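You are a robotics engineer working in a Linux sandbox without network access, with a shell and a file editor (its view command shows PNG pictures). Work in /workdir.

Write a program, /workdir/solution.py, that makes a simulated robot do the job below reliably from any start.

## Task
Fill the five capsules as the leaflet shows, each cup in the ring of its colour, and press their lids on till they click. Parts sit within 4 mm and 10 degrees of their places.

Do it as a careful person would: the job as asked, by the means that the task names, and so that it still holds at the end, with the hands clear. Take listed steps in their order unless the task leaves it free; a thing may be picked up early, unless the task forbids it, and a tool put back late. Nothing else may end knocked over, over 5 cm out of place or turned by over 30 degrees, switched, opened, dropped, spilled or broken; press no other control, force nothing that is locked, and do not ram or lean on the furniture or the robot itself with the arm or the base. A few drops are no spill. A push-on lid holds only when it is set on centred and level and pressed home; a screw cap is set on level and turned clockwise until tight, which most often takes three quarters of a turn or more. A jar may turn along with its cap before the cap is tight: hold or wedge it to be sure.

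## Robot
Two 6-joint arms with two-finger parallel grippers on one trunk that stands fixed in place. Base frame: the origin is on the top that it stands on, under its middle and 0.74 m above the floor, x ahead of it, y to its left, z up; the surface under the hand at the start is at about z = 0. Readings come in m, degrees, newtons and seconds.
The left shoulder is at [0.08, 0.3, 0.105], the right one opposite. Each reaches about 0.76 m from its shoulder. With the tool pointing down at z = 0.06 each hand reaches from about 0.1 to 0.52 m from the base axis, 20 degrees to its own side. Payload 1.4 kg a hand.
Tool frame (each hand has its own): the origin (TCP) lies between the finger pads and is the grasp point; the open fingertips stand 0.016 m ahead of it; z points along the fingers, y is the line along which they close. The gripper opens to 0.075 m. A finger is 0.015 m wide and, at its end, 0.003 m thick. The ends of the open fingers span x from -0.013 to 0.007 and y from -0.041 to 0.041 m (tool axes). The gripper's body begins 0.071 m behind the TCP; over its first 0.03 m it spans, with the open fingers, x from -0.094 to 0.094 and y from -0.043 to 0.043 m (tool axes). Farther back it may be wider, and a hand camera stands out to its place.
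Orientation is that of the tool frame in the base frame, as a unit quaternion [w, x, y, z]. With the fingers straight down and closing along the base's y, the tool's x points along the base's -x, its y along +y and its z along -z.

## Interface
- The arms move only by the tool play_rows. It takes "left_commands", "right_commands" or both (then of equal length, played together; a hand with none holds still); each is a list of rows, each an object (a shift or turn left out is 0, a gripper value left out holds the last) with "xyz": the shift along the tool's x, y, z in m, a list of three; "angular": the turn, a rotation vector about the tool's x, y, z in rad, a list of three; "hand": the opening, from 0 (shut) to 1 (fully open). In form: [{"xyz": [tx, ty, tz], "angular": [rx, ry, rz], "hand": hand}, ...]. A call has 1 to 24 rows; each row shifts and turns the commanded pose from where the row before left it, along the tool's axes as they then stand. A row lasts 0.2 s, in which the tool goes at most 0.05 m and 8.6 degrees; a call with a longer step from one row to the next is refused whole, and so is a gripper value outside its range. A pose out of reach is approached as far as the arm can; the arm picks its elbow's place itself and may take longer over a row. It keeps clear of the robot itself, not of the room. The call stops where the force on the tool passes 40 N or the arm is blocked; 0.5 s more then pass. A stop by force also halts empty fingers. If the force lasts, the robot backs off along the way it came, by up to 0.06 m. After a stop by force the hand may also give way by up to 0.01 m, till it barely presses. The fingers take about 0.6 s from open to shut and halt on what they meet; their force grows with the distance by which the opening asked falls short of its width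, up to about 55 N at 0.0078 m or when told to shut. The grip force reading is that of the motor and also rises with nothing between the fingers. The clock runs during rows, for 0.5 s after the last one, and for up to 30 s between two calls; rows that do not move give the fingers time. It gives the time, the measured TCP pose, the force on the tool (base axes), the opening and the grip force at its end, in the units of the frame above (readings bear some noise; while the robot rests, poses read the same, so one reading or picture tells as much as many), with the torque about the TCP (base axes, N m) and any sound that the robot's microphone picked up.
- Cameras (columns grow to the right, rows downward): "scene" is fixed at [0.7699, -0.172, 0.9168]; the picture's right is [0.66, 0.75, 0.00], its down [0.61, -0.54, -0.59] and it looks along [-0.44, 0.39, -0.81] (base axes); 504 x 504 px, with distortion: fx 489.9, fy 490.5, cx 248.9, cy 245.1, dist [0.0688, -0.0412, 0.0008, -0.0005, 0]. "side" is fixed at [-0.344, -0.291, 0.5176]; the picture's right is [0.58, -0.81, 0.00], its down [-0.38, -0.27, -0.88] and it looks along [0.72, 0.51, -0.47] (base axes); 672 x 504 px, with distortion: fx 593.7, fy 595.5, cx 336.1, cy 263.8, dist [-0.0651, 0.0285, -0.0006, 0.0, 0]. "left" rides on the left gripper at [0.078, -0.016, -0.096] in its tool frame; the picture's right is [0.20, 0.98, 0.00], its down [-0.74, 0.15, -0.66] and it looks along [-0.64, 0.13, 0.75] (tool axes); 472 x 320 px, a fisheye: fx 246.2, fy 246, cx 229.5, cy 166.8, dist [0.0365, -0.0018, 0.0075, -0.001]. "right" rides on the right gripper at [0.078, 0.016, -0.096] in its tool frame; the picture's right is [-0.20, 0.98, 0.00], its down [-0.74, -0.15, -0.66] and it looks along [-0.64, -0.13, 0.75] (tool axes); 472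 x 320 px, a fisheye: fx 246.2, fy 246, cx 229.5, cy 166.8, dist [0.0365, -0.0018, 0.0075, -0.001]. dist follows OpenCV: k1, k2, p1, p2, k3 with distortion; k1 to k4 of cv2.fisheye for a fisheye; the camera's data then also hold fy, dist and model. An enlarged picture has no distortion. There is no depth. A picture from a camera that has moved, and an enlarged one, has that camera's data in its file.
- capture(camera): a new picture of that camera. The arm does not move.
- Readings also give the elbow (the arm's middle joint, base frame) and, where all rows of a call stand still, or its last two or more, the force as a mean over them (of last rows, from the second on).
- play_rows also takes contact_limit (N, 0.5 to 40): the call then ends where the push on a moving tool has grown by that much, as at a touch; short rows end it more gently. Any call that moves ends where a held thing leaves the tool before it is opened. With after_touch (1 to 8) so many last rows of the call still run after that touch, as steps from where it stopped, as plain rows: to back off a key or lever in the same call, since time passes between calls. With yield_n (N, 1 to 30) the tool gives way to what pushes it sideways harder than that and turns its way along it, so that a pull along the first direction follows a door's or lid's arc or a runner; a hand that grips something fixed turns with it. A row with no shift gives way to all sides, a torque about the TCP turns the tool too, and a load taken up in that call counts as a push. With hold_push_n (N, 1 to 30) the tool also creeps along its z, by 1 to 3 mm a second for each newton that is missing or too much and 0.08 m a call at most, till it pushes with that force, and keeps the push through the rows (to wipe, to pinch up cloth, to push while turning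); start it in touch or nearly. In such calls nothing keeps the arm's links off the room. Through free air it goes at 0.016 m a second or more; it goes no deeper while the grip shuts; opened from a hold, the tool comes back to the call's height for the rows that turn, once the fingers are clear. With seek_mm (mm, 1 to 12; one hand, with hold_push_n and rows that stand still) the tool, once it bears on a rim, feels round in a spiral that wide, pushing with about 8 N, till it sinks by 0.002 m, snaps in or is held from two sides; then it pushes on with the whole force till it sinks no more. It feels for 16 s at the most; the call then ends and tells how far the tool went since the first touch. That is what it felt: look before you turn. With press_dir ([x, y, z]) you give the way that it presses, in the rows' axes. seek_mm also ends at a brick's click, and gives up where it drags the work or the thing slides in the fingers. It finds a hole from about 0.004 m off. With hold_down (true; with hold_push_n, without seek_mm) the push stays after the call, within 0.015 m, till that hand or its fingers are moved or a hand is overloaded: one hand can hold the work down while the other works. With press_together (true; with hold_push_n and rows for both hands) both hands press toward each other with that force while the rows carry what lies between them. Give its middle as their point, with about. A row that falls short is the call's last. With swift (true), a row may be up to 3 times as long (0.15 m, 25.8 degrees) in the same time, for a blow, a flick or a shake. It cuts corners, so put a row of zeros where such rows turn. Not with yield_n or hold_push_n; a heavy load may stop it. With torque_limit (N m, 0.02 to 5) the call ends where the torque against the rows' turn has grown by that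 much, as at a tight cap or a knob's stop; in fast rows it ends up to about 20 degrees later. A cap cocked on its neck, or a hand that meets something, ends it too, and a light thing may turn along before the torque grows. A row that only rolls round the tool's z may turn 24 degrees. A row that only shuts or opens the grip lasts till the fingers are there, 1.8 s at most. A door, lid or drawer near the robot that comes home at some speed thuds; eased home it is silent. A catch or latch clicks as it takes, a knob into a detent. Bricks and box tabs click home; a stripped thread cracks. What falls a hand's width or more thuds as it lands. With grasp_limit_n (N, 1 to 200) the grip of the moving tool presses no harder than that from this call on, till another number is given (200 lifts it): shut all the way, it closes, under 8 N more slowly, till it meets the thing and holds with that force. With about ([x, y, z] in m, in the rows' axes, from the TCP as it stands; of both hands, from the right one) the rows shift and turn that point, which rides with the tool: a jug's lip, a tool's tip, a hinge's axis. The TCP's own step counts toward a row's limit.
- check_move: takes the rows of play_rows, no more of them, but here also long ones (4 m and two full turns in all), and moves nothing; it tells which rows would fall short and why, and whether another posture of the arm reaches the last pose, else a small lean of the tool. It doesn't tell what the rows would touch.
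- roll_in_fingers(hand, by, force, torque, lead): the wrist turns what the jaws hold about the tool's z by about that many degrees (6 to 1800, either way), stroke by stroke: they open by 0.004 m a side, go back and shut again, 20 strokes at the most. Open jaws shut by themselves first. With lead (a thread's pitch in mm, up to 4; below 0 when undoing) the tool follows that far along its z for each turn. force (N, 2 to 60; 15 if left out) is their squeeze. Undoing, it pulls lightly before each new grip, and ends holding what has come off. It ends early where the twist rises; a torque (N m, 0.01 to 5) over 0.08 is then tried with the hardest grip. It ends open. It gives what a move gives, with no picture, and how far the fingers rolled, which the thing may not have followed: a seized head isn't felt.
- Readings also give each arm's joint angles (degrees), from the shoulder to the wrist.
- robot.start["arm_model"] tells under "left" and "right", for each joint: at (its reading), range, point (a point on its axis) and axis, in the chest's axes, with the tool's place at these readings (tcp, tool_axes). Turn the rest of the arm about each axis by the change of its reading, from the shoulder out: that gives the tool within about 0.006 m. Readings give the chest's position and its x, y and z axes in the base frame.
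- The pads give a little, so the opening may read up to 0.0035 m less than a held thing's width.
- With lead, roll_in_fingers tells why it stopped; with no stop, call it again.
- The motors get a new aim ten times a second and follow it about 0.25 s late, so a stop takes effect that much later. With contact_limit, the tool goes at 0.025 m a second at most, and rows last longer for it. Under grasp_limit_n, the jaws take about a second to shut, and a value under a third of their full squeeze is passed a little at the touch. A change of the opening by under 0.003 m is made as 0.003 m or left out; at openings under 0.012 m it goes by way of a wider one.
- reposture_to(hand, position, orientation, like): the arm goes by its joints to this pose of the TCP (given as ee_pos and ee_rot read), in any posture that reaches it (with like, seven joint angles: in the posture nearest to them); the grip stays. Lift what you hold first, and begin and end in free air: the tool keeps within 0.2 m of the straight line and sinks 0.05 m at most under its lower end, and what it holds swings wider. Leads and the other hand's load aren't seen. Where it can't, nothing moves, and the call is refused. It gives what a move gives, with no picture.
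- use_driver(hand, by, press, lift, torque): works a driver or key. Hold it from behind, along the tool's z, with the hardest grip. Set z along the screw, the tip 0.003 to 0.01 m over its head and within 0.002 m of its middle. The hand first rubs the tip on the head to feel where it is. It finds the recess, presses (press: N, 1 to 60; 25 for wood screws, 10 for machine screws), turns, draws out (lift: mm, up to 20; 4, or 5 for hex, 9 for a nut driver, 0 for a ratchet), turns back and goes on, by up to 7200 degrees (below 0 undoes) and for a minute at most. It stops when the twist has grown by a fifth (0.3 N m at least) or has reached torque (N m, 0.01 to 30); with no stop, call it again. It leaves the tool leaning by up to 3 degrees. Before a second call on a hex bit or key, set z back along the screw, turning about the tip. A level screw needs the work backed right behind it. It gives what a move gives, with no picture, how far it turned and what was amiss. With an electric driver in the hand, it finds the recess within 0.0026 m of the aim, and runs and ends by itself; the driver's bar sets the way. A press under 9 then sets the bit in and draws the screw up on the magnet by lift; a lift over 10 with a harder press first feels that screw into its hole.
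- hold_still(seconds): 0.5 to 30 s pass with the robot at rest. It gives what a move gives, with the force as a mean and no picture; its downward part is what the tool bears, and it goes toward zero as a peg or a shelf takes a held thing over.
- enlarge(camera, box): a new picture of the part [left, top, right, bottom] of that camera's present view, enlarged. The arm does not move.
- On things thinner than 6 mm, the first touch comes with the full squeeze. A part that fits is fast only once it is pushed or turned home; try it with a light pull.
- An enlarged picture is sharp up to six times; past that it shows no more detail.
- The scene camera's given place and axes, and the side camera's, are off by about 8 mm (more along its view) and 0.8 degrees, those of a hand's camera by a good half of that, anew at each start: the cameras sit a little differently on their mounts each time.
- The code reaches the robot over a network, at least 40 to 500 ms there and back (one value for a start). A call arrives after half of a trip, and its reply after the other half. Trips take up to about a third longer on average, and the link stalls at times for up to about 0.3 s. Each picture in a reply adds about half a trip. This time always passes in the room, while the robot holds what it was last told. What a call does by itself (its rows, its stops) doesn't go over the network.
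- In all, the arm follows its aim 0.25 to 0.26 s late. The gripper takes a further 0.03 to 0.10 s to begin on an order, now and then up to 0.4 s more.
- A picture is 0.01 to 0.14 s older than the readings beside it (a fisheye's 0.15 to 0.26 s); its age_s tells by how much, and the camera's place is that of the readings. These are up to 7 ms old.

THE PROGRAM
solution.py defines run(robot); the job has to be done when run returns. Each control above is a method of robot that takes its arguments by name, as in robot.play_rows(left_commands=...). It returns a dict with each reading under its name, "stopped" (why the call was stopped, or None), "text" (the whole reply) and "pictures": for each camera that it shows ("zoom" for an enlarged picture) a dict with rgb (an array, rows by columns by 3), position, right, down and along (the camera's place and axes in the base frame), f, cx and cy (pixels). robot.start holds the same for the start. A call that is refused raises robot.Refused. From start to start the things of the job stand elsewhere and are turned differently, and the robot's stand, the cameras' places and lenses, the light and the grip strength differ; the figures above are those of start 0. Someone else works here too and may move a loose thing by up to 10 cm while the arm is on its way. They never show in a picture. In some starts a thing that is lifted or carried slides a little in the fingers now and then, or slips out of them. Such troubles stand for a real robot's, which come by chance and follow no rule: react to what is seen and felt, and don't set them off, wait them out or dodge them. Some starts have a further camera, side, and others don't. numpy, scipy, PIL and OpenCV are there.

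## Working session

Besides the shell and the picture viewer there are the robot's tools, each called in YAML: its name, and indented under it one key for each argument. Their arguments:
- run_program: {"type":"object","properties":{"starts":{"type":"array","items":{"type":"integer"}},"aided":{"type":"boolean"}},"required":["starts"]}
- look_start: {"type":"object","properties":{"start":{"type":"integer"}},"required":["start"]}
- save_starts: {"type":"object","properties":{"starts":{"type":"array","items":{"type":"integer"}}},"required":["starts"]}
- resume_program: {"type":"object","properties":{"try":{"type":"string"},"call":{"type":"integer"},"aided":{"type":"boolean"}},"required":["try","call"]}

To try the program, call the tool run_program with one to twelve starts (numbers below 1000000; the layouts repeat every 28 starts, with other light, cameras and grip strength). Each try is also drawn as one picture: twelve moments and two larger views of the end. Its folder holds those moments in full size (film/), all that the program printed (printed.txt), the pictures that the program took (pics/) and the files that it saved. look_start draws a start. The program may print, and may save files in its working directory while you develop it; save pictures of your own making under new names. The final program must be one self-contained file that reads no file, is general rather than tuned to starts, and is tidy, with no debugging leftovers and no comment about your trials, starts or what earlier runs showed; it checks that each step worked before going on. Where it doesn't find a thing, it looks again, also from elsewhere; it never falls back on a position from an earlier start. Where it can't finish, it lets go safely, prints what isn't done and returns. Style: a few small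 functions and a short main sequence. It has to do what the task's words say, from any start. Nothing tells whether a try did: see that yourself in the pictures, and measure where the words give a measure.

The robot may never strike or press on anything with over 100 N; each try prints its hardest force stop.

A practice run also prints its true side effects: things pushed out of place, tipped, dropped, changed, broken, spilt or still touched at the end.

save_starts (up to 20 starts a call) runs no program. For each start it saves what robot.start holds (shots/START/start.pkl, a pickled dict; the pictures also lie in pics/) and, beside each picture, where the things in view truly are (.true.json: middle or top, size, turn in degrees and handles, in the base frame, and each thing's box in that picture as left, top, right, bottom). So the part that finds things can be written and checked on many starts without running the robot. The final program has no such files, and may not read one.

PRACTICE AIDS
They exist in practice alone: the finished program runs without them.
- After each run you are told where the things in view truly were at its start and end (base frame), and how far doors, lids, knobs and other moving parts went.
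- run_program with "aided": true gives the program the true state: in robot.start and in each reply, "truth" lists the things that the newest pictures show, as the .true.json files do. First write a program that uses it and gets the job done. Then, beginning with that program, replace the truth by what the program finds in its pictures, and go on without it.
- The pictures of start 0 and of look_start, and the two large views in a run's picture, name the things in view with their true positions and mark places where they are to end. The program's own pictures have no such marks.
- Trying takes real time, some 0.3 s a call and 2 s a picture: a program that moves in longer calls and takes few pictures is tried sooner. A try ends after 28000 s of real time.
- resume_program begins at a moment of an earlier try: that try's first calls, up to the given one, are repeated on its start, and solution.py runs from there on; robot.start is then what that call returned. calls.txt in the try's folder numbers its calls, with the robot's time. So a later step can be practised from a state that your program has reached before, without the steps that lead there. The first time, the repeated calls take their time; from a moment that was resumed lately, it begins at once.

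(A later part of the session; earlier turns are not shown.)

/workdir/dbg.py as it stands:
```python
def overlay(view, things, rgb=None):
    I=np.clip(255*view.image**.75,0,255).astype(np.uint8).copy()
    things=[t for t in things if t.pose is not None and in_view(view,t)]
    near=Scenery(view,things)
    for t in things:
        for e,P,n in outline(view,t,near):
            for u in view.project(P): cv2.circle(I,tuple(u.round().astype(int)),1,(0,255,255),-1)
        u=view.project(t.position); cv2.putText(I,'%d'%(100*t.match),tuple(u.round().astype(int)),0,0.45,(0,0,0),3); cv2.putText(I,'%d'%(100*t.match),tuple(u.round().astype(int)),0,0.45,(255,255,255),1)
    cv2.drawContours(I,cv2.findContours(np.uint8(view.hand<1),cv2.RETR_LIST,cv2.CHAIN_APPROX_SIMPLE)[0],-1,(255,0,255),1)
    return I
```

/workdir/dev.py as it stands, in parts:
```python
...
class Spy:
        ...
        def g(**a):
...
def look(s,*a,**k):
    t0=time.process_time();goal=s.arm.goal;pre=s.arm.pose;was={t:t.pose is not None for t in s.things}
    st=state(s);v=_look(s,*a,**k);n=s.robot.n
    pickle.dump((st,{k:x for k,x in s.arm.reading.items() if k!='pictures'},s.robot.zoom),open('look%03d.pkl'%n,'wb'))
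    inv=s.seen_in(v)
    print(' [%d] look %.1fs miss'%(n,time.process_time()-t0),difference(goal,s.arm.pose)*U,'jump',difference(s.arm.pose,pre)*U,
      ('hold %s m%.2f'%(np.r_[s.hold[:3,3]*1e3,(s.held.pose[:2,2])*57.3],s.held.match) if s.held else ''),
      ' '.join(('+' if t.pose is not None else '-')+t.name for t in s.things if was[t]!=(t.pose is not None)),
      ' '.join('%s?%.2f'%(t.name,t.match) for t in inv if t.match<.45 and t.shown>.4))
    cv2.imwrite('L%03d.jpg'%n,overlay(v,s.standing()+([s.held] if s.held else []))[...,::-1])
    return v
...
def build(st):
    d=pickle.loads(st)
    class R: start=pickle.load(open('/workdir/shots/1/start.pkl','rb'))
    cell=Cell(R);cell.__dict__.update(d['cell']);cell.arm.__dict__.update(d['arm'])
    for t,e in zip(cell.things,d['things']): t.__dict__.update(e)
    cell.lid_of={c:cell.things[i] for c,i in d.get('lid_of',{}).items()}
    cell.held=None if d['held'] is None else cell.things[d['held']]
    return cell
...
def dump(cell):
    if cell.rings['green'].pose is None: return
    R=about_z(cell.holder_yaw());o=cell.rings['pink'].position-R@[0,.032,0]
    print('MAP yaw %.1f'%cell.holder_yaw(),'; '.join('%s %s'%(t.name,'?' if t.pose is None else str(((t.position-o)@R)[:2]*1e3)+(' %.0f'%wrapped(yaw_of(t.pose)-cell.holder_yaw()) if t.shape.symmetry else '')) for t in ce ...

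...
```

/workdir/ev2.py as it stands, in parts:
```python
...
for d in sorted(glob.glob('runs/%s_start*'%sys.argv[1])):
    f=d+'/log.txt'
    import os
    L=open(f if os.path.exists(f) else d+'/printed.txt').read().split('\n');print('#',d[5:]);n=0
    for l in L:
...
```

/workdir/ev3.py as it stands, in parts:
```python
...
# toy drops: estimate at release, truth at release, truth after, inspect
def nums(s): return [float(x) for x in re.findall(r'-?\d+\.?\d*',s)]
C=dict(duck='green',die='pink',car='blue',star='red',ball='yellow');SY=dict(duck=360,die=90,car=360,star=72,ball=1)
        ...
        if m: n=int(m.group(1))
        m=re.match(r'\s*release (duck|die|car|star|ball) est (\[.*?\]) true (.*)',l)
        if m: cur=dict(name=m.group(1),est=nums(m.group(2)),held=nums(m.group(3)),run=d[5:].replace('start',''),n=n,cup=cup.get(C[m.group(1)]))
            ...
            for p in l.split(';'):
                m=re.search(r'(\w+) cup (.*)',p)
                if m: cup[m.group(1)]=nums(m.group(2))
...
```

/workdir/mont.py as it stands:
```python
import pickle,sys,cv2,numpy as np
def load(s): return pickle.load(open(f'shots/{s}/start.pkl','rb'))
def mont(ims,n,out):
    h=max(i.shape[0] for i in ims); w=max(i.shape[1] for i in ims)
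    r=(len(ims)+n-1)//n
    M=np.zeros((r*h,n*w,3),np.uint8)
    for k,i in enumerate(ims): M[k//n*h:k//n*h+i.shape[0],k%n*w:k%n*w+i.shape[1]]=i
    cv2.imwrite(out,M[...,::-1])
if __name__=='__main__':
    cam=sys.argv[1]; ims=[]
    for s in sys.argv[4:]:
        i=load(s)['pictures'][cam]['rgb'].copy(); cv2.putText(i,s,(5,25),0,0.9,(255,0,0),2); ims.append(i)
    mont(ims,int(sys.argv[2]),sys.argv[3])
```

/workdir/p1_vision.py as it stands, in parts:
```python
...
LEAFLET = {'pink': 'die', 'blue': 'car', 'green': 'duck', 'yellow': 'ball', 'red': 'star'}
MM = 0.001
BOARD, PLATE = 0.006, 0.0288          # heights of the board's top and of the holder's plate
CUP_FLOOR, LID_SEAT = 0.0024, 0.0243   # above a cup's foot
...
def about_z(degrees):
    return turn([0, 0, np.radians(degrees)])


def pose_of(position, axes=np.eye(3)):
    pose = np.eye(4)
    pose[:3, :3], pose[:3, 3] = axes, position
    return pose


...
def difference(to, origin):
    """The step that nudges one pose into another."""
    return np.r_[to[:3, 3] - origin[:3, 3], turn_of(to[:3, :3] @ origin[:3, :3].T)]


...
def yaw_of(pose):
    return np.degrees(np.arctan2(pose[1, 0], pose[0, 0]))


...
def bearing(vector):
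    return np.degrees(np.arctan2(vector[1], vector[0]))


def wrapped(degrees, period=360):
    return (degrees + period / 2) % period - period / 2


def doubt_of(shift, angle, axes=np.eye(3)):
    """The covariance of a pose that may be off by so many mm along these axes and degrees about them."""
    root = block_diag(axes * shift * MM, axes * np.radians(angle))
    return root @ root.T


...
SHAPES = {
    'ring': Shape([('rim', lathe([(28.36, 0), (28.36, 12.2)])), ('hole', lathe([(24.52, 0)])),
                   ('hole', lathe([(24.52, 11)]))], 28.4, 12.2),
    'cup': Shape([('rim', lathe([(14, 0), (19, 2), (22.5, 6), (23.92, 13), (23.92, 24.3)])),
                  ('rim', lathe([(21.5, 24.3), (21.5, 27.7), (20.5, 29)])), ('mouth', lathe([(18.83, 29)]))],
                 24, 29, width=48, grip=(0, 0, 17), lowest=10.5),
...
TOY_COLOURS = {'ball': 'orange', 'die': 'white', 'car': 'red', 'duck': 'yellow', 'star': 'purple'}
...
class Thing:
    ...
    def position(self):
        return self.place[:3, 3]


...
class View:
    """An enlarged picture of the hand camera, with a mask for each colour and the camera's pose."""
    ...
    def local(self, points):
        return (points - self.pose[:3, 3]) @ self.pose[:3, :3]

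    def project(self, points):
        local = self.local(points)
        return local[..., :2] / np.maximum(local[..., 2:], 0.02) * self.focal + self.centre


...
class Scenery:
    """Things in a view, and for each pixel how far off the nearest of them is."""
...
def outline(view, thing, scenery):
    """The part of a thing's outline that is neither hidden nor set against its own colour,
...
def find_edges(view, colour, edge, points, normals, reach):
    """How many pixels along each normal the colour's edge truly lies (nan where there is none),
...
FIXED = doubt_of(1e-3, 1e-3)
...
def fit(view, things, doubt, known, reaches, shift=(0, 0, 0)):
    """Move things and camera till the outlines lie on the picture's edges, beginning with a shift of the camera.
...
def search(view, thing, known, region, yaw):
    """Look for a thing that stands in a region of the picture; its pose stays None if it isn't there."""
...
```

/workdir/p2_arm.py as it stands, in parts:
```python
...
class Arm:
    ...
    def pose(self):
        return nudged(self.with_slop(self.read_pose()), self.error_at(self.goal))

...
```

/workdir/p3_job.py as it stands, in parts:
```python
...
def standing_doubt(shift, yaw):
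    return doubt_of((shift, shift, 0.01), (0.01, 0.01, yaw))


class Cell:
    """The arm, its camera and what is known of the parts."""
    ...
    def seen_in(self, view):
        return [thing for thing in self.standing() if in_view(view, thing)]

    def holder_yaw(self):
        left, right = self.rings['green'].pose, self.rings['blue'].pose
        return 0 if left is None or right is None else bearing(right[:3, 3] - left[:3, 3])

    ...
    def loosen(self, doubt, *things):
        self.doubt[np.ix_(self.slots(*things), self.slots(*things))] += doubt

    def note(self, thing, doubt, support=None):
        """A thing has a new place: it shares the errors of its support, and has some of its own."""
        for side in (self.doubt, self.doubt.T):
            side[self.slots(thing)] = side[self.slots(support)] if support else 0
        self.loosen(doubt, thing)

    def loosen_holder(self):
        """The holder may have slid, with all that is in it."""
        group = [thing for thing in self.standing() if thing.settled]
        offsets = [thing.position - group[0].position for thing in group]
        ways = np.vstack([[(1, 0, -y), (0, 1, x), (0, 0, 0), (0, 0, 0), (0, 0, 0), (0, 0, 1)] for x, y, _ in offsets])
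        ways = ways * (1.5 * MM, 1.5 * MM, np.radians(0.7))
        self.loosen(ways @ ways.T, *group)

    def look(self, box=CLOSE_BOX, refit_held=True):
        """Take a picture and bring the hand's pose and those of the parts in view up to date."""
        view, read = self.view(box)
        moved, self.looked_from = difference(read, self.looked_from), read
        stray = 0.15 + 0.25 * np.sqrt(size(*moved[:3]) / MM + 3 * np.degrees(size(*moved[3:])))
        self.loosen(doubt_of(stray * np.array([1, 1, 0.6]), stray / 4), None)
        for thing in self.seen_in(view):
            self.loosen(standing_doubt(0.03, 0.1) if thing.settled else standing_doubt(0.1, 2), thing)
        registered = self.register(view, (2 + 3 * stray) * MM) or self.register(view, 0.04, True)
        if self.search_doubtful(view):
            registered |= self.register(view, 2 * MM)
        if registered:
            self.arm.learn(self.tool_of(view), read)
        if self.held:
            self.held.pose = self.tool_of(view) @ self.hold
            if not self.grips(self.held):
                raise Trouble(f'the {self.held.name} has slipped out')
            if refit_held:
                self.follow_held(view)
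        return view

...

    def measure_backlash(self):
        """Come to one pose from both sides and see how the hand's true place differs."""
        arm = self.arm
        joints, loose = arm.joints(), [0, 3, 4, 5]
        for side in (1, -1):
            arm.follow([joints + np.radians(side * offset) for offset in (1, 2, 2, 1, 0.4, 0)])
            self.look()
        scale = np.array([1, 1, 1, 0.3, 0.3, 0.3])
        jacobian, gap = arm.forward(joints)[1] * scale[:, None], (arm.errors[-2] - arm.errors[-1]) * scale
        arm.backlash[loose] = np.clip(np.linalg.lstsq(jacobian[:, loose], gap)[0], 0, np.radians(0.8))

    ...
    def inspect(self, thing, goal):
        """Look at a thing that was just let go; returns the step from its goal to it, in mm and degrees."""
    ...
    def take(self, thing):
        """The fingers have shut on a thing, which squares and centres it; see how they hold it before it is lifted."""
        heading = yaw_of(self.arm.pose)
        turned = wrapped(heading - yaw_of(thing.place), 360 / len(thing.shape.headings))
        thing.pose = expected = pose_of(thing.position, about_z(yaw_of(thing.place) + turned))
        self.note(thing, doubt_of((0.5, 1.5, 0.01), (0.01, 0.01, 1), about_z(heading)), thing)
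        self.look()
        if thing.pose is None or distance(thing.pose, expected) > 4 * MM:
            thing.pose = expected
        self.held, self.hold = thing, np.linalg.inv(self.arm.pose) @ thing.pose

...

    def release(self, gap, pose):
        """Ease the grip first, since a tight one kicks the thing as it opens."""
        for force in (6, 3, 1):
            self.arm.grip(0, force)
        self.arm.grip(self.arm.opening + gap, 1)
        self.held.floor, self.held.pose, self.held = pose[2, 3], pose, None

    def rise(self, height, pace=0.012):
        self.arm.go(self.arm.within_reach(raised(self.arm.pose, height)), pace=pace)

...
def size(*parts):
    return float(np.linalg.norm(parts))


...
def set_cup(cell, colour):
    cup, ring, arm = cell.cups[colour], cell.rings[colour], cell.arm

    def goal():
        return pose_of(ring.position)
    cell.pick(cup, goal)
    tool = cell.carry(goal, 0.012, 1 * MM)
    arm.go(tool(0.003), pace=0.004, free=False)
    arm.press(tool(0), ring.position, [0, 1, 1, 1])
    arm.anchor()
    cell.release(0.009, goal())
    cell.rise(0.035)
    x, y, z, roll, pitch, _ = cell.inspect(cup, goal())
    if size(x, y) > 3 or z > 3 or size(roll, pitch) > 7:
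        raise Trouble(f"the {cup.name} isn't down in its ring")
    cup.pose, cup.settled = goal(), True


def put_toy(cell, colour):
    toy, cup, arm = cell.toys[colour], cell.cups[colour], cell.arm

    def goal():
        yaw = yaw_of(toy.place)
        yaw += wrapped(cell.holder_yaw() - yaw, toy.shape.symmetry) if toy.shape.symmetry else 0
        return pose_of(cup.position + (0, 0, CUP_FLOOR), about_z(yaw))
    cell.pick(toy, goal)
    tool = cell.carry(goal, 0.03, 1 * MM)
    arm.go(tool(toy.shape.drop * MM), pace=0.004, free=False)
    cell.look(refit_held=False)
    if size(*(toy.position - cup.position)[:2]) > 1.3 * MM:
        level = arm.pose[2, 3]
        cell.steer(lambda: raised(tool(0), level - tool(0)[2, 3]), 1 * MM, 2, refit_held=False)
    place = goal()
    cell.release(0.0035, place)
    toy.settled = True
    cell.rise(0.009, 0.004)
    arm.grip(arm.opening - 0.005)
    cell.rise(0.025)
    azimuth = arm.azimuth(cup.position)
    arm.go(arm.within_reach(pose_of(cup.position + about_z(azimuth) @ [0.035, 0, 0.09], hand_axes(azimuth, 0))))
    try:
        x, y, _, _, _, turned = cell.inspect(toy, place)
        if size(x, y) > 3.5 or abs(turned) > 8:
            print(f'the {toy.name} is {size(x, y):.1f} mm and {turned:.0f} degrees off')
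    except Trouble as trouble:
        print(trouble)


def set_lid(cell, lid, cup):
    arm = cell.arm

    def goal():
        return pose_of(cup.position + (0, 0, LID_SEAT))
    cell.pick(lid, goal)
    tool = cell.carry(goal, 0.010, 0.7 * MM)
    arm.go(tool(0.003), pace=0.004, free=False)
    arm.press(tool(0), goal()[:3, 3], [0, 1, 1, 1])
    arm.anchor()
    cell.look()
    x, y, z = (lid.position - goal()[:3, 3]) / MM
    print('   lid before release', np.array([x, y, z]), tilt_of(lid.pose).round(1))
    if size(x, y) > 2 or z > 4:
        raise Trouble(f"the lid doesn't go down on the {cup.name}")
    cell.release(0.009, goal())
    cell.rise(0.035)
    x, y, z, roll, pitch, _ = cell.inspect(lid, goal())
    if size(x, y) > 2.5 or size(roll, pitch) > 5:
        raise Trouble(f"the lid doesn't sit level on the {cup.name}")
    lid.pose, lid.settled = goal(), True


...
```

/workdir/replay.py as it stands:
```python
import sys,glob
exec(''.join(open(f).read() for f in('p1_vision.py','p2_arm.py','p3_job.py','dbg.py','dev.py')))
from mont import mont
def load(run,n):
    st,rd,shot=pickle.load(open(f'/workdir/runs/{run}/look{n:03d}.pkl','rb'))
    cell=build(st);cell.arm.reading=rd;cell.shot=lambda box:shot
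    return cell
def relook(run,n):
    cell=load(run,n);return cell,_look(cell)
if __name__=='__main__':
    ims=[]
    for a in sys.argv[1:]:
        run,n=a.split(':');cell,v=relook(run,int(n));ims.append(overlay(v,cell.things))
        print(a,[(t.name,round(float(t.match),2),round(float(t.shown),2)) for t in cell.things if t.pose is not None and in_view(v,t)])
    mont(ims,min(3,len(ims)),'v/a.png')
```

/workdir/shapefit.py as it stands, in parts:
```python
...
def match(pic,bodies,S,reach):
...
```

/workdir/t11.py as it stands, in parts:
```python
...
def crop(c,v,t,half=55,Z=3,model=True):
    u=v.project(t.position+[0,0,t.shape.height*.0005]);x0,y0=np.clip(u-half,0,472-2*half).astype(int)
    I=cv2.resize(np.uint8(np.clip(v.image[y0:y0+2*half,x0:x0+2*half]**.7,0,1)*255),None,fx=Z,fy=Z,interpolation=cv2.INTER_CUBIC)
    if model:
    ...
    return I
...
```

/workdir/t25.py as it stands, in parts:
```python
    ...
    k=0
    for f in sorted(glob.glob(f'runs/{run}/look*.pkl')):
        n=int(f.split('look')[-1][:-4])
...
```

```bash
cd /workdir; python3 - <<'E'
s=open('p3_job.py').read()
def rep(a,b):
    global s
    assert s.count(a)>=1,a
    s=s.replace(a,b)
rep("self.note(thing, doubt_of((0.5, 1.5, 0.01), (0.01, 0.01, 1), about_z(heading)), thing)","self.loosen(doubt_of((0.5, 1.5, 0.01), (0.01, 0.01, 1), about_z(heading)), thing)")
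rep("            self.loosen(standing_doubt(0.03, 0.1) if thing.settled else standing_doubt(0.1, 2), thing)\n","            self.loosen(FIXED if thing.shape is SHAPES['ring'] and thing.settled else standing_doubt(0.1, 2), thing)\n")
rep('''    def release(self, gap, pose):''','''    def release(self, gap, pose, support):''')
rep('''        self.held.floor, self.held.pose, self.held = pose[2, 3], pose, None
''','''        self.rest_on(self.held, pose, support)
        self.held = None
        self.loosen_holder()

    def rest_on(self, thing, pose, support):
        thing.floor, thing.pose = pose[2, 3], pose
        self.note(thing, standing_doubt(0.4, 5), support)
''')
rep("cell.release(0.009, goal())\n    cell.rise(0.035)\n    x, y, z, roll, pitch, _ = cell.inspect(cup","cell.release(0.009, goal(), ring)\n    cell.rise(0.035)\n    x, y, z, roll, pitch, _ = cell.inspect(cup")
rep("    cup.pose, cup.settled = goal(), True\n","    cell.rest_on(cup, goal(), ring)\n    cup.settled = True\n")
rep("cell.release(0.0035, place)","cell.release(0.0035, place, cup)")
rep("cell.release(0.009, goal())","cell.release(0.009, goal(), cup)")
rep("    lid.pose, lid.settled = goal(), True\n","    cell.rest_on(lid, goal(), cup)\n    lid.settled = True\n")
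open('p3_job.py','w').write(s)
E
cat > seq.py <<'E'
# sequential replay of a run's looks with the present perception
import sys,glob,re,os
from replay import *
import replay
def nums(s): return [float(x) for x in re.findall(r'-?\d+\.?\d*',s)]
CO=dict(duck='green',die='pink',car='blue',star='red',ball='yellow')
def truths(run):
    d='runs/'+run;f=d+'/log.txt';L=open(f if os.path.exists(f) else d+'/printed.txt').read().split('\n');cup={};n=0;out={};pend=None
    for l in L:
        m=re.match(r'\s*\[(\d+)\] look',l)
        if m: n=int(m.group(1))
        m=re.match(r'\s*release (duck|die|car|star|ball) est (\[.*?\]) true (.*)',l)
        if m and nums(m.group(3)): out[n]=(nums(m.group(3)),cup.get(CO[m.group(1)]),nums(m.group(2)))
        if 'TRUE' in l:
            for p in l.split(';'):
                m=re.search(r'(\w+) cup (.*)',p)
                if m: cup[m.group(1)]=nums(m.group(2))
    return out
def sequence(run,upto=9999,hook=None,verbose=False):
    ns=[int(f.split('look')[-1][:-4]) for f in sorted(glob.glob(f'runs/{run}/look*.pkl'))]
    T=truths(run);cell=None;res=[]
    raw=[pickle.load(open(f'runs/{run}/look{n:03d}.pkl','rb'))[0] for n in ns];D=[pickle.loads(r) for r in raw]
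    for i,n in enumerate(ns):
        if n>upto: break
        st,rd,shot=pickle.load(open(f'runs/{run}/look{n:03d}.pkl','rb'));d=D[i];nx=D[min(i+1,len(D)-1)]
        if cell is None: cell=build(st);cell.looked_from=cell.arm.goal
        a=cell.arm;a.reading=rd;cell.shot=lambda box:shot
        for k in('goal','slop','backlash'): setattr(a,k,d['arm'][k])
        for t,e in zip(cell.things[:5],d['things']): t.settled=e['settled']
        def mine(k):
            t=cell.things[k]
            if t.name!='lid': return t
            c=[l for l in cell.lids if l.pose is not None and not l.settled and l.floor==BOARD]
            return min(c,key=lambda l:size(*l.position-a.pose[:3,3])) if c else t
        if cell.held and d['held'] is None:
            t=cell.held;cell.held=None;e=d['things'][D[i-1]['held']]
            if e['pose'] is None: t.pose=None
            else:
                col=min(LEAFLET,key=lambda c:size(*(cell.rings[c].position-t.position)[:2]))
                sup=cell.rings[col] if 'cup' in t.name else cell.cups[col]
                up=0 if 'cup' in t.name else LID_SEAT if t.name=='lid' else CUP_FLOOR
                cell.rest_on(t,pose_of(sup.position+[0,0,up],about_z(yaw_of(t.pose))),sup);t.settled=True;cell.loosen_holder()
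        pre=a.pose;was={t:t.pose is not None for t in cell.things};note=''
        try:
            if d['held'] is None and nx['held'] is not None:
                t=mine(nx['held']);m0=t.match;p0=t.place;cell.take(t);v=None;note='take %s m%.2f->%.2f moved %s'%(t.name,m0,t.match,(np.linalg.inv(a.pose)@t.pose-np.linalg.inv(pre)@p0)[:3,3]*1e3)
            else:
                low=cell.held and cell.held.shape.drop and D[i]['things'][d['held']]['pose'] is not None and np.allclose(nx['cell']['hold'],d['cell']['hold'])and a.pose[2,3]<.085
                v=cell.look(refit_held=not low)
        except Trouble as e: note='TROUBLE %s'%e;v=None
        if cell.held and nx['held'] is None:
            t=cell.held;col=min(LEAFLET,key=lambda c:size(*(cell.rings[c].position-t.position)[:2]))
            sup=cell.rings[col] if 'cup' in t.name else cell.cups[col]
            if sup.pose is not None:
                up=0 if 'cup' in t.name else LID_SEAT if t.name=='lid' else CUP_FLOOR
                est=(t.position-sup.position-[0,0,up])*1e3;H=about_z(yaw_of(a.pose)+180);hy=cell.holder_yaw()
                if n in T and T[n][1]:
                    tr,cu,old=T[n];tv=about_z(hy+135)@np.array([tr[0]-cu[0],tr[1]-cu[1],tr[2]-t.shape.height/2-31.2])
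                    res.append((t.name,n,(tv-est)@H,wrapped(tr[3]+135-(yaw_of(t.pose)-hy),t.shape.symmetry or .01),(tv-old[:3])@H))
                else: res.append((t.name.split()[-1],n,-est@H,(t.pose[:3,2]@H)[0]*57.3,col))
        if verbose: print(n,'jump',difference(a.pose,pre)*U,note,' '.join(('+' if t.pose is not None else '-')+t.name for t in cell.things if was[t]!=(t.pose is not None)),
            ' '.join('%s?%.2f'%(t.name,t.match) for t in (cell.seen_in(v) if v else []) if t.match<.45 and t.shown>.4),'hold %s m%.2f'%(cell.hold[:3,3]*1e3,cell.held.match) if cell.held else '')
        if hook: hook(cell,n,v)
    return cell,res
Cell.look=replay._look
def one(run):
    import io,contextlib
    b=io.StringIO()
    with contextlib.redirect_stdout(b): c,res=sequence(run,verbose=True,hook=lambda c,n,v:dump(c) if n>40 and not hasattr(c,'dd') and c.arm.opening<.07 and not setattr(c,'dd',1) else None)
    open('v/seq_%s.txt'%run,'w').write(b.getvalue());return run,res
if __name__=='__main__':
    from multiprocessing import Pool
    cv2.setNumThreads(1)
    runs=[os.path.basename(d) for p in sys.argv[1].split(',') for d in sorted(glob.glob('runs/'+p+'*'))]
    R=Pool(2).map(one,runs,1);pickle.dump(R,open('v/seq.pkl','wb'))
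    for name in('duck','die','car','star','ball'):
        print(name,'(true - est: along, across, up | yaw | old)')
        for run,res in R:
            for r in res:
                if r[0]==name: print('  ',run[4:],r[1],r[2],'%+.0f'%r[3],r[4])
    for name in('cup','lid'):
        print(name,'(seat - est, pitch)')
        for run,res in R: print('  ',run[4:],' '.join('%s%+.0f'%(re.sub(r'\s+',' ',str(r[2])),r[3]) for r in res if r[0]==name))
E
export OMP_NUM_THREADS=1 OPENBLAS_NUM_THREADS=1; time python3 seq.py 029
```

```text
duck (true - est: along, across, up | yaw | old)
   start10 240 [0.6 0.9 1.8] +44 [-3.4  3.5 -0.3]
   start16 267 [-3.7  0.   1.9] -0 [-4.4 -1.1  3.9]
   start17 208 [ 0.  -0.7 -0.6] -3 [-1.2 -0.9 -0.2]
   start18 224 [-0.9 -2.   1.2] -1 [-0.9 -2.1  0.9]
   start20 255 [-0.8 -0.7 -1.1] -1 [-2.9 -1.4  0.1]
   start23 249 [-1.4 -0.9  1. ] -1 [-0.8 -0.7  0.7]
   start24 259 [-63.2 117.3 -27.1] +1 [149.7  -4.2 -27.3]
   start6 239 [ 0.1 -0.7  0.2] -1 [-0.8 -1.4  0.6]
die (true - est: along, across, up | yaw | old)
   start10 272 [ 0.1 -0.1 -1.4] -0 [-0.8 -0.  -0.9]
   start16 314 [-1.4 -0.2  1. ] +0 [-1.7  0.3  0.9]
   start17 239 [ 0.3 -0.2 -0.9] +1 [-0.2 -0.5 -0.1]
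   start18 259 [-0.8 -1.  -0. ] +1 [-0.4 -0.8  0.4]
   start20 291 [ 0.6 -1.  -0.9] -1 [-1.6 -1.   0.2]
   start23 278 [-1.2 -0.2 -0.7] -0 [ 0.2 -0.4 -1.1]
   start24 300 [-1.2 -0.9 -0.1] +2 [ 0.4 -0.3 -0.6]
   start6 271 [-0.6  0.1 -0.3] -0 [-1.   0.7 -0.3]
car (true - est: along, across, up | yaw | old)
   start10 304 [-0.3 -0.3  1.3] -0 [ 0.8 -1.6  1.7]
   start16 359 [-4.  -1.1  2.2] -1 [-1.1 -0.4  1.6]
   start17 273 [ 0.1 -0.5  0.5] -1 [-1.7 -0.6  2.4]
   start18 290 [ 0.2 -0.2 -0.3] -2 [-0.  -0.8  1. ]
   start20 324 [ 1.  -1.9 -0.3] -2 [ 0.3 -2.7  0.6]
   start23 320 [-0.7  0.1  1.2] +2 [-0.6 -0.1  2. ]
   start6 307 [-0.9  0.9  2.1] +2 [1.3 0.3 1.4]
star (true - est: along, across, up | yaw | old)
   start10 334 [ 2.2  0.3 -1.9] -0 [ 1.1  0.1 -1. ]
   start16 395 [-0.4  0.4  0.3] +0 [ 0.8  0.7 -0.2]
   start17 308 [ 2.   0.1 -0.8] +0 [ 3.1  0.5 -1.2]
   start18 331 [0.3 1.  0.1] +0 [ 2.2  2.3 -0.6]
   start20 356 [ 4.7  2.3 -4. ] -1 [ 4.9  2.6 -3. ]
   start23 348 [ 0.4  0.6 -0.1] -1 [ 1.4  1.  -0.2]
   start24 382 [0.6 0.2 0.4] +1 [ 1.9 -0.1 -0.3]
   start6 340 [-0.1 -0.1  0.4] +1 [ 1.3  0.1 -0.1]
ball (true - est: along, across, up | yaw | old)
   start10 378 [-0.7 -0.  -1.1] +0 [ 1.2  0.6 -2.2]
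   start16 437 [-2.1 -0.1  0.9] +0 [0.3 0.5 1.1]
   start17 339 [ 0.5  0.2 -0.1] -0 [ 2.2  0.1 -0.2]
   start18 374 [-1.  -0.1  0.3] +0 [ 0.4 -1.3 -0.3]
   start20 396 [ 1.6 -0.2 -0.3] -0 [2.  0.7 0.5]
   start23 386 [ 0.1  0.1 -0. ] +0 [ 7.1  2.2 -4.5]
   start24 431 [-127.5 -135.3    0.5] +0 [-126.2 -136.4    0.2]
   start6 388 [-0.4 -0.4  0.7] +0 [ 1.7  0.4 -0.1]
cup (seat - est, pitch)
   start10 [ -0.9 0.2 -11.4]-1 [ 1.7 -0.8 -12.8]+1 [ 2.8 0.4 -13.6]+1 [ 1.4 1.4 -13.1]+1 [ 2. 0.6 -12.2]+1
   start16 [ 0.6 -0.8 -13.7]-0 [ -0.3 -0.5 -13.1]+0 [ 1.6 0.4 -14.3]+1 [ 0.1 -0.2 -13.3]+1 [ 1.9 -0.9 -13. ]+1
   start17 [ 0.9 -1.7 -13.2]+0 [ 2.8 -1.2 -11.1]+1 [ 4.9 -0.8 -14.5]+1 [ 2.1 -1. -14.1]+2 [ 1.4 -1.7 -10.5]+0
   start18 [ -0.3 -2.7 -12.2]-0 [ 2.3 -0.6 -11.9]+1 [ 3.6 -0.3 -13.5]+1 [ 1.4 -0.2 -12.9]+1 [ 2.3 -1.5 -13. ]+1
   start20 [ 1.3 -0.6 -12.1]-0 [ 3. 0. -13.2]+0 [ 8.7 -0.2 -15.6]+2 [ 4.6 -0.6 -13.4]+2 [ 4.5 -1.6 -14.2]+1
   start23 [ 0.2 -0. -11.7]+0 [ -0.3 0.5 -10.5]+0 [ 1.1 -0.4 -11.1]+0 [ 1.4 0.3 -12.6]+2 [ 1.1 0.3 -12.5]+1
   start24 [ 0. -2.1 -12.8]-0 [ 2.3 -1.8 -12.5]+0 [ 5.7 -0.3 -13.3]+2 [ -1.8 -1.9 -10.8]-1 [ 2.9 -1.5 -12.8]+1
   start6 [ -0.1 0. -13.3]+1 [ 0.5 -0.8 -11. ]+0 [ 3.1 -0. -14.3]+1 [ 2.2 -0.8 -13.8]+2 [ 1.3 -1.2 -12.3]+1
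lid (seat - est, pitch)
   start10 [ 1.3 1.5 -2. ]-0
   start16 [-1.2 -1.3 -2.2]-2 [ 1.7 -1.5 -3.6]+3 [ 0.5 0.2 -0.8]-3 [-2.3 -0.5 1. ]-1 [-0.8 -0.8 -0.7]+1
   start17 [ 3.1 0.8 -2. ]+0 [ 1.7 0.4 -2.3]+0 [ 2.8 -1.1 -2. ]-0 [-0.3 -0.7 -1.7]-1 [ 1.4 0.3 -3.2]+5
   start18 [ 1.9 -1.2 -1.5]-1 [-1.2 -0.9 -3.5]-1 [ 0.6 -1.5 -1.9]+1 [-0. -1. -0.7]+1 [115.2 41.8 41.7]+3 [ 24.3 -9.8 -44.6]+4
   start20 [ 2.9 -0.6 -2.9]+2 [ 2.1 0.6 -2.3]+2 [ 0.9 -0.4 -2.7]+2 [ 3.8 0.8 -3.1]+1
   start23 [ 2.1 0.7 -2.4]-2 [ 0.1 0.4 -0.9]-0 [ 1.1 -0.3 -1. ]-1 [ 0.3 -0.3 -0.8]+0 [ 2.5 0.5 -5.7]+4
   start24 [-1.2 -1.8 -0.7]-2
   start6 [ 1.2 -0.9 -1.7]-1 [-1.1 -2.1 -2.5]-1 [ 0.8 -1.2 -1. ]-1 [-0.9 -1.3 0.1]+1
real	3m40.047s
user	6m39.153s
sys	0m5.731s
```

```bash
cd /workdir; grep -h MAP v/seq_029*.txt | sed 's/ ring//g; s/ cup/C/g; s/  */ /g; s/\[ /[/g' | cut -c100-520; sed 's/  */ /g' v/seq_029_start20.txt | cut -c1-150 | sed -n 1,62p
```

```text
30.1]; pinkC [-346.2 39.9]; blueC [-345.6 -37.6]; greenC [-282.5 -37.9]; yellowC [-220. -38.1]; redC [-157.6 -38.1]; lid [360.5 23.3]; lid [296.4 -52.3]; lid [359.2 -53. ]; lid [233.7 -51.5]; lid [156.8 -37.6]; die [157.1 38.6] -0; car [-157.5 38.2] 0; duck [-219.6 38.9] -1; ball [-282.6 39. ]; star [219.1 38.6] -0
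30.1]; pinkC [-348.5 39.9]; blueC [-348.1 -38.1]; greenC [-283.9 -38.3]; yellowC [-221.1 -38.3]; redC [-157.8 -38.5]; lid [343.9 -36.7]; lid [344.1 39.8]; lid [281.8 -36.8]; lid [219.4 -37. ]; lid [157.1 -37.2]; die [156.7 39.4] 1; car [-157.7 38.3] 4; duck [-220.6 39.2] -2; ball [-284.1 39. ]; star [219.2 39.4] 0
 -30. ]; pinkC [-346.7 40.2]; blueC [-346.2 -37.2]; greenC [-282.9 -37.7]; yellowC [-220.3 -37.9]; redC [-157.7 -38. ]; lid [219. -37.9]; lid [343.9 38.1]; lid [281.2 -38.1]; lid [343.3 -38.2]; lid [156.9 -37.8]; die [156.9 38.6] -0; car [-157.7 38.2] 10; duck [-219.9 39.2] -3; ball [-282.9 39.1]; star [219.4 38.5] 0
7 -30. ]; pinkC [-347.7 39.9]; blueC [-347.1 -37.7]; greenC [-283.4 -37.9]; yellowC [-220.5 -38.1]; redC [-157.6 -38.1]; lid [343.4 -37.8]; lid [344. 38.6]; lid [281.1 -37.8]; lid [218.8 -37.7]; lid [156.6 -37.6]; die [156.7 39. ] 1; car [-157.7 38.2] 1; duck [-220.4 39.2] -2; ball [-283.5 38.9]; star [219.1 38.7] -0
-30.1]; pinkC [-345.4 39. ]; blueC [-345.7 -37.8]; greenC [-282.6 -38.2]; yellowC [-220.2 -38.3]; redC [-157.6 -38.2]; lid [156.8 -37.6]; lid [281.2 -37.8]; lid [219. -37.8]; lid [343.2 -37.8]; lid [343.7 38.5]; die [156.9 38.6] -1; car [-157.5 38.2] 1; duck [-219.4 38.1] 1; ball [-282.3 37.9]; star [219.1 38.7] 0
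-29.9]; pinkC [-347.3 39.9]; blueC [-346.6 -37.8]; greenC [-283. -38.1]; yellowC [-220.4 -38.2]; redC [-157.6 -38.1]; lid [344.4 -37.9]; lid [345.1 39. ]; lid [219.5 -37.6]; lid [281.9 -37.7]; lid [157. -37.5]; die [157.2 39.1] 3; car [-157.6 38.1] -0; duck [-220.1 39.2] -2; ball [-283.3 39. ]; star [219.7 39.1] 0
30.1]; pinkC [-348. 40.8]; blueC [-347.4 -37.2]; greenC [-283.5 -37.7]; yellowC [-220.7 -38.1]; redC [-157.6 -38.2]; lid [344.8 38.9]; lid [344.3 -37.7]; lid [281.8 -37.7]; lid [157.1 -37.6]; lid [219.3 -37.6]; die [157. 38.9] 1; car [-157.9 38.7] 0; duck [-220.1 39.2] -2; ball [-283.5 39.5]; star [219.5 39. ] 0
-30.2]; pinkC [-346.7 39.6]; blueC [-345.9 -38.2]; greenC [-282.6 -38.4]; yellowC [-219.9 -38.5]; redC [-157.4 -38.4]; lid [289.2 -54. ]; lid [351.7 -54.8]; lid [352.9 21.4]; lid [226.8 -53.3]; lid [157.1 -37.9]; die [157.3 38.7] -7; car [-157.5 38. ] -0; duck [-219.8 38.8] -3; ball [-282.9 38.6]; star [219.6 38.6] -0
11 jump [-1. 0.1 3. -1.3 -4.4 0.3] +green ring +yellow ring +red ring +yellow cup +red cup +car 
13 jump [-0.3 -0.3 -1.2 -0. -0.3 -0. ] +pink ring car?0.43 
15 jump [-2.4 -4.8 -2.3 -0.9 0.2 -0.4] +blue ring +lid +die 
17 jump [ 0.1 0.5 -0.6 -0.1 -0.2 0. ] 
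19 jump [ 0.3 0.2 0.8 0.1 0. -0. ] 
21 jump [-0.3 -0.7 0.2 0.1 0. -0.1] 
23 jump [ 0.1 0.5 -0.1 0. 0. 0.1] 
31 jump [-10.1 -6.6 -2.9 -0.9 0.4 0.3] +lid +lid +lid +lid +star 
33 jump [ 2.6 1.4 0.8 -0. -0. 0.3] 
35 jump [ 0.4 0. 0.2 0. -0.1 0.3] 
37 jump [-0.2 0.9 -0.8 0.1 -0.2 0.2] car?0.40 
39 jump [ 0.1 1.9 0.5 0.3 -0.2 -0.1] +green cup +duck 
41 jump [-0.5 1.1 0.8 0.1 -0.2 -0.4] +blue cup +ball 
43 jump [ 1.2 1.7 4.2 0.2 -0.3 -0.1] +pink cup 
47 jump [-1. 0.5 -0.9 0.3 -0.1 -0. ] 
MAP yaw -135.1 pink ring [-0. 32.]; blue ring [67.9 32. ]; green ring [-68.1 32. ]; yellow ring [ 34. -30.]; red ring [-33.8 -30.1]; pink cup [-345.4 
52 jump [ 1.9 0.8 -2.3 -0.1 -0.2 -0. ] 
56 jump [-0.1 -0.7 0.7 0. -0.2 -0.2] 
61 jump [-1.2 -2.5 -0.7 -0.1 0.1 -0.2] 
63 jump [0.6 1.3 0.9 0.1 0. 0.1] 
67 jump [ 0.7 -1.2 0.8 -0.1 0. -0.1] 
71 jump [-0.3 0.2 -0. 0. 0. 0. ] 
73 jump [-1. 0. -0.4 -0. 0. -0. ] take green cup m0.73->0.63 moved [-1.5 0.3 0.1] hold [ 6.7 0.5 31.5] m0.63
76 jump [-0.4 -1.1 3. -0. 0. -0.1] hold [ 6.6 0.6 31.2] m0.62
81 jump [ 0.4 0.6 0.8 -0. 0. 0.1] hold [ 6.5 0.3 31. ] m0.64
90 jump [-0.2 1.4 0.6 0.2 -0. 0.1] 
95 jump [-1.9 3.3 2. -0.2 -0.1 0.4] 
100 jump [ 0.8 -2.2 0.4 0.4 -0.2 -0.3] 
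103 jump [-0.2 0.3 -0.1 -0.1 -0. -0. ] 
109 jump [0.3 2.3 0.9 0.1 0. 0.1] 
111 jump [ 0.3 0.1 -0.1 -0.2 0.2 0.3] 
113 jump [-0.1 0.3 0. -0. 0.2 0.1] take pink cup m0.90->0.56 moved [-0.5 0.7 0.3] hold [10.5 0.2 28.7] m0.56
116 jump [-2.5 0.8 4.1 0. -0.3 -0.1] hold [ 9.8 0.3 27.7] m0.81
119 jump [1. 2. 0.5 0.2 0. 0.2] hold [ 9.7 0.2 27.6] m0.76
122 jump [-0. -0.1 0.3 0.1 -0.1 -0.1] hold [ 9.7 0.2 27.6] m0.80
131 jump [ 0. 0.7 0.1 -0.1 -0.1 0.1] 
136 jump [ 0.1 0.4 0.7 0.3 0.1 -0. ] 
138 jump [-0.5 -1.5 -0.4 -0. -0.3 -0.1] 
140 jump [ 0.3 0.3 0.4 -0. -0. -0. ] 
142 jump [ 0.4 0.2 0.3 -0. -0.1 0.1] 
144 jump [-0.2 0.3 0.2 0. -0. 0.1] take blue cup m0.87->0.79 moved [-0. -1. 0.2] hold [ 7.8 -0.3 29.8] m0.79
147 jump [ 0.3 -0.2 0.5 -0. 0.1 -0. ] hold [ 7.5 -0.2 29.1] m0.73
151 jump [ 0.1 -0.9 -0. 0. -0. -0.3] hold [ 7.4 -0.2 29. ] m0.83
154 jump [ 0.6 0.5 0.1 -0. -0. 0. ] hold [ 7.4 -0.2 29. ] m0.80
163 jump [ 0.2 0.7 0.5 -0. -0. 0. ] blue cup?0.30 
168 jump [ 0.4 1.1 0.4 -0. 0. 0.2] 
170 jump [-0.1 -1.2 0. -0.1 -0.1 -0.1] 
172 jump [-0.3 0.8 0.1 0.1 -0.1 -0. ] 
174 jump [-0.5 0.1 0.3 0.1 0.1 -0.1] take red cup m0.69->0.55 moved [-0.5 0.4 0.5] hold [ 3.2 -0.1 34.1] m0.55
177 jump [-0.4 -1.5 0.2 -0.2 -0.1 -0.2] hold [ 3.1 0.3 33.7] m0.68
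179 jump [ 0.4 0.5 -0.3 0. -0. 0. ] hold [ 3.2 0.4 33.9] m0.70
183 jump [-0.3 -0.2 -0.1 -0. -0. -0. ] hold [ 3.2 0.4 34.1] m0.66
192 jump [-0.4 0.1 0.5 0.1 0.1 0.1] red cup?0.28 
197 jump [-0.2 1.2 -0.9 -0.5 0.1 0. ] 
199 jump [ 0.6 -2.2 0. 0.2 -0.1 -0.3] 
201 jump [-0.4 1.2 0.2 0.1 -0.1 0.1] 
203 jump [-0.4 0.3 0.2 0. 0.1 0.1] take yellow cup m0.71->0.61 moved [-0.5 1.6 0.4] hold [ 4.1 0.8 33.9] m0.61
206 jump [-1. -1.1 0.1 0.1 -0.1 -0. ] blue cup?0.35 red cup?0.32 hold [ 4. 0.5 33.4] m0.67
209 jump [ 1.3 1.7 -0.5 -0.2 0. 0.3] red cup?0.40 hold [ 4. 0.4 33.6] m0.66
211 jump [ 0.4 0.4 0.2 0. -0.1 -0. ] red cup?0.32 hold [ 4.1 0.3 33.7] m0.65
220 jump [ 0.4 0.1 0.7 0.2 0.2 -0.1] red cup?0.39 
225 jump [ 1.5 2.9 0.5 0.2 -0.4 1.2] 
```

```bash
cd /workdir; cat > res.py <<'E'
# edge residuals against the true map
from seq import *
TM={'pink ring':(0,32),'blue ring':(68,32),'green ring':(-68,32),'yellow ring':(34,-30),'red ring':(-34,-30),'pink cup':(-343,38.4),'blue cup':(-343,-38),'green cup':(-281,-38),'yellow cup':(-219,-38),'red cup':(-157,-38),
 'die':(157,38.4),'star':(219,38.4),'car':(-157,38.4),'duck':(-219,38.4),'ball':(-281,38.4)}
LIDS=[(157,-38),(219,-38),(281,-38),(343,-38),(343,38.4)]
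def true_view(cell,v):
    """things at true places (own frame) and the camera fitted to them"""
    seen=[t for t in cell.seen_in(v) if t.floor==BOARD or (t.name.endswith('ring') and not any(c.settled for c in cell.cups.values()))]
    good=[t for t in seen if t.match>.4 and t.shown>.3]
    if len(good)<2 or cell.rings['pink'].pose is None or cell.rings['green'].pose is None or cell.rings['blue'].pose is None: return None
    R=about_z(cell.holder_yaw());o=cell.rings['pink'].position-R@[0,.032,0];T=[]
    for t in seen:
        p=((t.position-o)@R)[:2]*1e3
        q=TM.get(t.name) or min(LIDS,key=lambda l:size(*(p-l)))
        if size(*(p-q))>25: continue
        T.append((t,Thing(t.name,t.colour,t.shape,t.floor,pose_of([q[0]*MM,q[1]*MM,t.floor]))))
    if len(T)<2: return None
    A=np.array([a.position[:2] for a,b in T]);B=np.array([b.position[:2] for a,b in T]);a=A-A.mean(0);b=B-B.mean(0)
    th=np.degrees(np.arctan2((a[:,0]*b[:,1]-a[:,1]*b[:,0]).sum(),(a*b).sum()));M=about_z(th);X=pose_of(np.r_[B.mean(0),0]-M@np.r_[A.mean(0),0],M)
    import copy
    w=copy.copy(v);w.pose=X@v.pose;things=[b for a,b in T]
    others=[Thing(t.name,t.colour,t.shape,t.floor,X@t.pose) for t in cell.seen_in(v) if t not in [a for a,b in T]]
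    est=w.pose;cov=fit(w,things,block_diag(*[FIXED]*len(things),doubt_of(5,1.5)),things+others,(10,8,6,4,3,3))
    return w,things,others,cov[-6:,-6:],est
def collect(run):
    out=[]
    def hook(cell,n,v):
        if v is None or cell.held: return
        r=true_view(cell,v)
        if r: w,things,others,cov,est=r;out.append((n,w.pose,[(t.name,t.pose,t.match) for t in things],[(t.name,t.pose) for t in others],cov,est,np.packbits(v.hand<1),cell.white))
    sequence(run,hook=hook);return run,out
if __name__=='__main__':
    from multiprocessing import Pool
    cv2.setNumThreads(1)
    runs=[os.path.basename(d) for d in sorted(glob.glob('runs/029*'))]
    pickle.dump(dict(Pool(2).map(collect,runs,1)),open('v/trueviews.pkl','wb'))
E
export OMP_NUM_THREADS=1 OPENBLAS_NUM_THREADS=1; time python3 res.py
```

```text
real	3m46.505s
user	6m56.616s
sys	0m6.481s
```

```bash
cd /workdir; cat > res2.py <<'E'
from replay import *
TV=pickle.load(open('v/trueviews.pkl','rb'))
def mk(name,pose):
    k=name.split()[-1];col='white' if k=='lid' else TOY_COLOURS.get(k) or name.split()[0]
    return Thing(name,col,SHAPES[k],pose[2,3],pose.copy())
def views(minn=3):
    for run,L in TV.items():
        for n,pose,things,others,cov,est,hand,white in L:
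            if sum(m>.4 for _,_,m in things)<minn: continue
            shot=pickle.load(open(f'runs/{run}/look{n:03d}.pkl','rb'))[2];v=View(shot,white);v.pose=pose
            v.hand=np.where(np.unpackbits(hand)[:v.size**2].reshape(v.size,v.size),0,9).astype(np.float32)
            yield run,n,v,[mk(a,b) for a,b,_ in things],[mk(a,b) for a,b in others],cov,est
if __name__=='__main__':
    rows={}
    for run,n,v,T,O,cov,est in views():
        sc=Scenery(v,T+O)
        for t in T:
            for edge,P,N in outline(v,t,sc):
                off,_=find_edges(v,t.colour,edge,P,N,4);dep=v.local(P)[:,2]
                ray=t.position-v.pose[:3,3];el=np.degrees(np.arctan2(-ray[2],size(*ray[:2])));h=about_z(bearing(ray));Q=(P-t.position)@h*1e3
                for q,o,d in zip(Q,off,dep): rows.setdefault(t.name+' '+edge,[]).append((*q,o*d/v.focal*1e3,d*1e3,el,int(run.split('start')[1])))
    pickle.dump(rows,open('v/resid.pkl','wb'))
E
export OMP_NUM_THREADS=1; time python3 res2.py; cat > res3.py <<'E'
import pickle,numpy as np,sys
R={k:np.array(v) for k,v in pickle.load(open('v/resid.pkl','rb')).items()}
print('median residual mm (outward +) by angle round the thing: 0=far,180=near')
for k in sorted(R,key=lambda k:k.split()[-2:]):
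    r=R[k];a=np.abs(np.degrees(np.arctan2(r[:,1],r[:,0])));s='%-18s'%k
    for lo in range(0,180,30):
        m=(a>=lo)&(a<lo+30);o=r[m,3];g=np.isfinite(o)
        s+=' | %+.2f z%2.0f %2.0f%%'%(np.median(o[g]),np.median(r[m,2]),100*g.mean()) if g.sum()>20 else ' |              '
    print(s)
E
python3 res3.py
```

```text
median residual mm (outward +) by angle round the thing: 0=far,180=near
ball rim           | -0.01 z21 97% | -0.02 z21 98% | -0.02 z16 100% | -0.01 z 9 100% | +0.10 z 5 89% | +0.20 z 3 73%
car rim            | -0.03 z16 98% | -0.07 z15 92% | +0.03 z 9 93% | -0.02 z 7 95% | -0.10 z 4 83% | +0.06 z 4 82%
yellow cup mouth   | -0.01 z29 100% | -0.02 z29 100% | +0.01 z29 100% | +0.12 z29 100% | +0.08 z29 100% | +0.03 z29 98%
red cup mouth      | +0.07 z29 100% | +0.07 z29 100% | +0.08 z29 100% | +0.14 z29 100% | +0.10 z29 100% | +0.03 z29 92%
green cup mouth    | +0.19 z29 99% | +0.19 z29 100% | +0.16 z29 100% | +0.18 z29 100% | +0.11 z29 99% | +0.07 z29 82%
pink cup mouth     | -0.15 z29 100% | -0.18 z29 100% | -0.14 z29 100% | +0.31 z29 100% | +0.46 z29 100% | +0.49 z29 100%
blue cup mouth     | -0.07 z29 100% | -0.14 z29 100% | -0.06 z29 100% | +0.18 z29 100% | +0.20 z29 100% | +0.26 z29 100%
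yellow cup rim     | -0.15 z29 88% | -0.18 z29 85% | -0.00 z24 88% | +0.06 z19 93% | +0.04 z13 97% |              
red cup rim        | -1.05 z29 98% | -1.13 z29 88% | +0.03 z24 82% | -0.10 z18 81% | +0.16 z13 88% |              
green cup rim      | -1.05 z29 76% | -0.06 z29 88% | -0.06 z24 91% | -0.29 z18 83% | +0.05 z13 76% |              
pink cup rim       | -0.48 z29 100% | -0.61 z29 100% | -0.25 z28 94% | -0.37 z17 94% |               |              
blue cup rim       | -0.88 z29 100% | -0.93 z29 99% | -0.18 z24 96% | -0.21 z17 88% |               |              
die rim            | -0.03 z18 88% | -0.02 z17 92% | -0.18 z11 90% | +0.04 z 9 97% | +0.03 z 2 98% | +0.02 z 1 99%
duck beak          |               |               |               | +0.05 z16 93% | -0.21 z15 77% | -0.26 z15 96%
duck head          | -0.14 z20 100% | -0.08 z20 99% | +0.05 z20 100% | +0.08 z20 97% | -0.04 z20 95% | -0.02 z21 100%
duck rim           | +0.19 z 9 99% | -0.01 z 9 95% | -0.51 z 9 94% | -0.08 z 5 90% | -0.26 z 0 92% | -0.52 z 0 86%
lid shell          | +0.04 z17 100% | +0.04 z17 99% | +0.03 z15 98% | -0.00 z 8 99% | +0.03 z 0 97% | +0.07 z 0 96%
pink ring hole     | +0.01 z 0 92% | +0.01 z 0 88% | -0.99 z 0 71% | +0.05 z11 100% | -0.01 z11 95% | +0.03 z11 85%
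blue ring hole     | -0.12 z 0 100% | -0.02 z 0 99% | -0.19 z-0 89% | -0.05 z11 100% | +0.02 z11 97% | -0.02 z11 95%
green ring hole    | -0.20 z-0 98% | -0.08 z-0 100% | -0.09 z-0 83% | -0.34 z11 96% | +0.07 z11 84% | +0.15 z11 59%
yellow ring hole   | +0.26 z-0 86% | +0.15 z-0 93% | -0.08 z 0 64% | -0.34 z 0 82% | +0.04 z11 96% | +0.01 z11 97%
red ring hole      | +0.11 z 0 96% | +0.18 z 0 90% | -1.18 z 0 70% | -0.45 z 0 98% | -0.04 z11 97% | -0.05 z11 87%
pink ring rim      | -0.34 z12 60% | +0.22 z12 79% | +0.15 z12 96% | -0.26 z 5 85% | +0.04 z-0 67% | +0.10 z-0 81%
blue ring rim      | -0.17 z12 99% | -0.02 z12 96% | +0.09 z12 100% | -0.08 z 5 85% | +0.03 z-0 80% | +0.06 z-0 96%
green ring rim     | -0.72 z12 82% | -0.50 z12 83% | +0.16 z12 86% | -0.12 z 3 95% | -0.06 z 0 98% | -0.17 z 0 99%
yellow ring rim    | +0.16 z12 99% | +0.03 z12 100% | +0.01 z12 100% | -0.03 z12 97% | -0.04 z 0 84% | -0.01 z 0 88%
red ring rim       | -0.02 z12 66% | +0.07 z12 84% | +0.04 z12 95% | -0.10 z 8 97% | -0.04 z-0 70% | +0.07 z-0 91%
star rim           | +0.08 z14 70% | +0.02 z14 80% | -0.06 z12 90% | -0.08 z 5 95% | +0.04 z 0 95% | +0.01 z-0 85%
real	0m18.583s
user	0m17.004s
sys	0m0.815s
```

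```bash
cd /workdir; cat > t30.py <<'E'
from res2 import *
from t11 import crop
best={}
for run,n,v,T,O,cov,est in views(2):
    if run not in('029_start20','029_start16','029_start17'): continue
    for t in T:
        if 'cup' in t.name or t.name=='duck':
            d=size(*t.position-v.pose[:3,3]);outline(v,t,Scenery(v,T+O))
            k=(run,t.name)
            if t.shown>.85 and v.focal>400 and (k not in best or d<best[k][0]): best[k]=(d,v,t)
ims=[]
for k in sorted(best):
    d,v,t=best[k];half=int((30 if 'cup' in t.name else 17)*MM*v.focal/d);Z=300/2/half
    I=crop(None,v,t,half,Z,False);u=v.project(t.position+[0,0,t.shape.height*.0005]);x0,y0=np.clip(u-half,0,472-2*half).astype(int)
    for e,P,N in outline(v,t,Scenery(v,[t])):
        for u in v.project(P)[::2]: cv2.circle(I,tuple(np.int32(((u-[x0,y0]+.5)*Z).round())),1,(0,255,255),-1)
    ims.append(cv2.resize(I,(300,300)))
mont(ims,6,'v/a.png')
E
python3 t30.py
```

```text
Traceback (most recent call last):
  File "/workdir/t30.py", line 18, in <module>
    mont(ims,6,'v/a.png')
    ~~~~^^^^^^^^^^^^^^^^^
  File "/workdir/mont.py", line 4, in mont
    h=max(i.shape[0] for i in ims); w=max(i.shape[1] for i in ims)
ValueError: max() iterable argument is empty
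```

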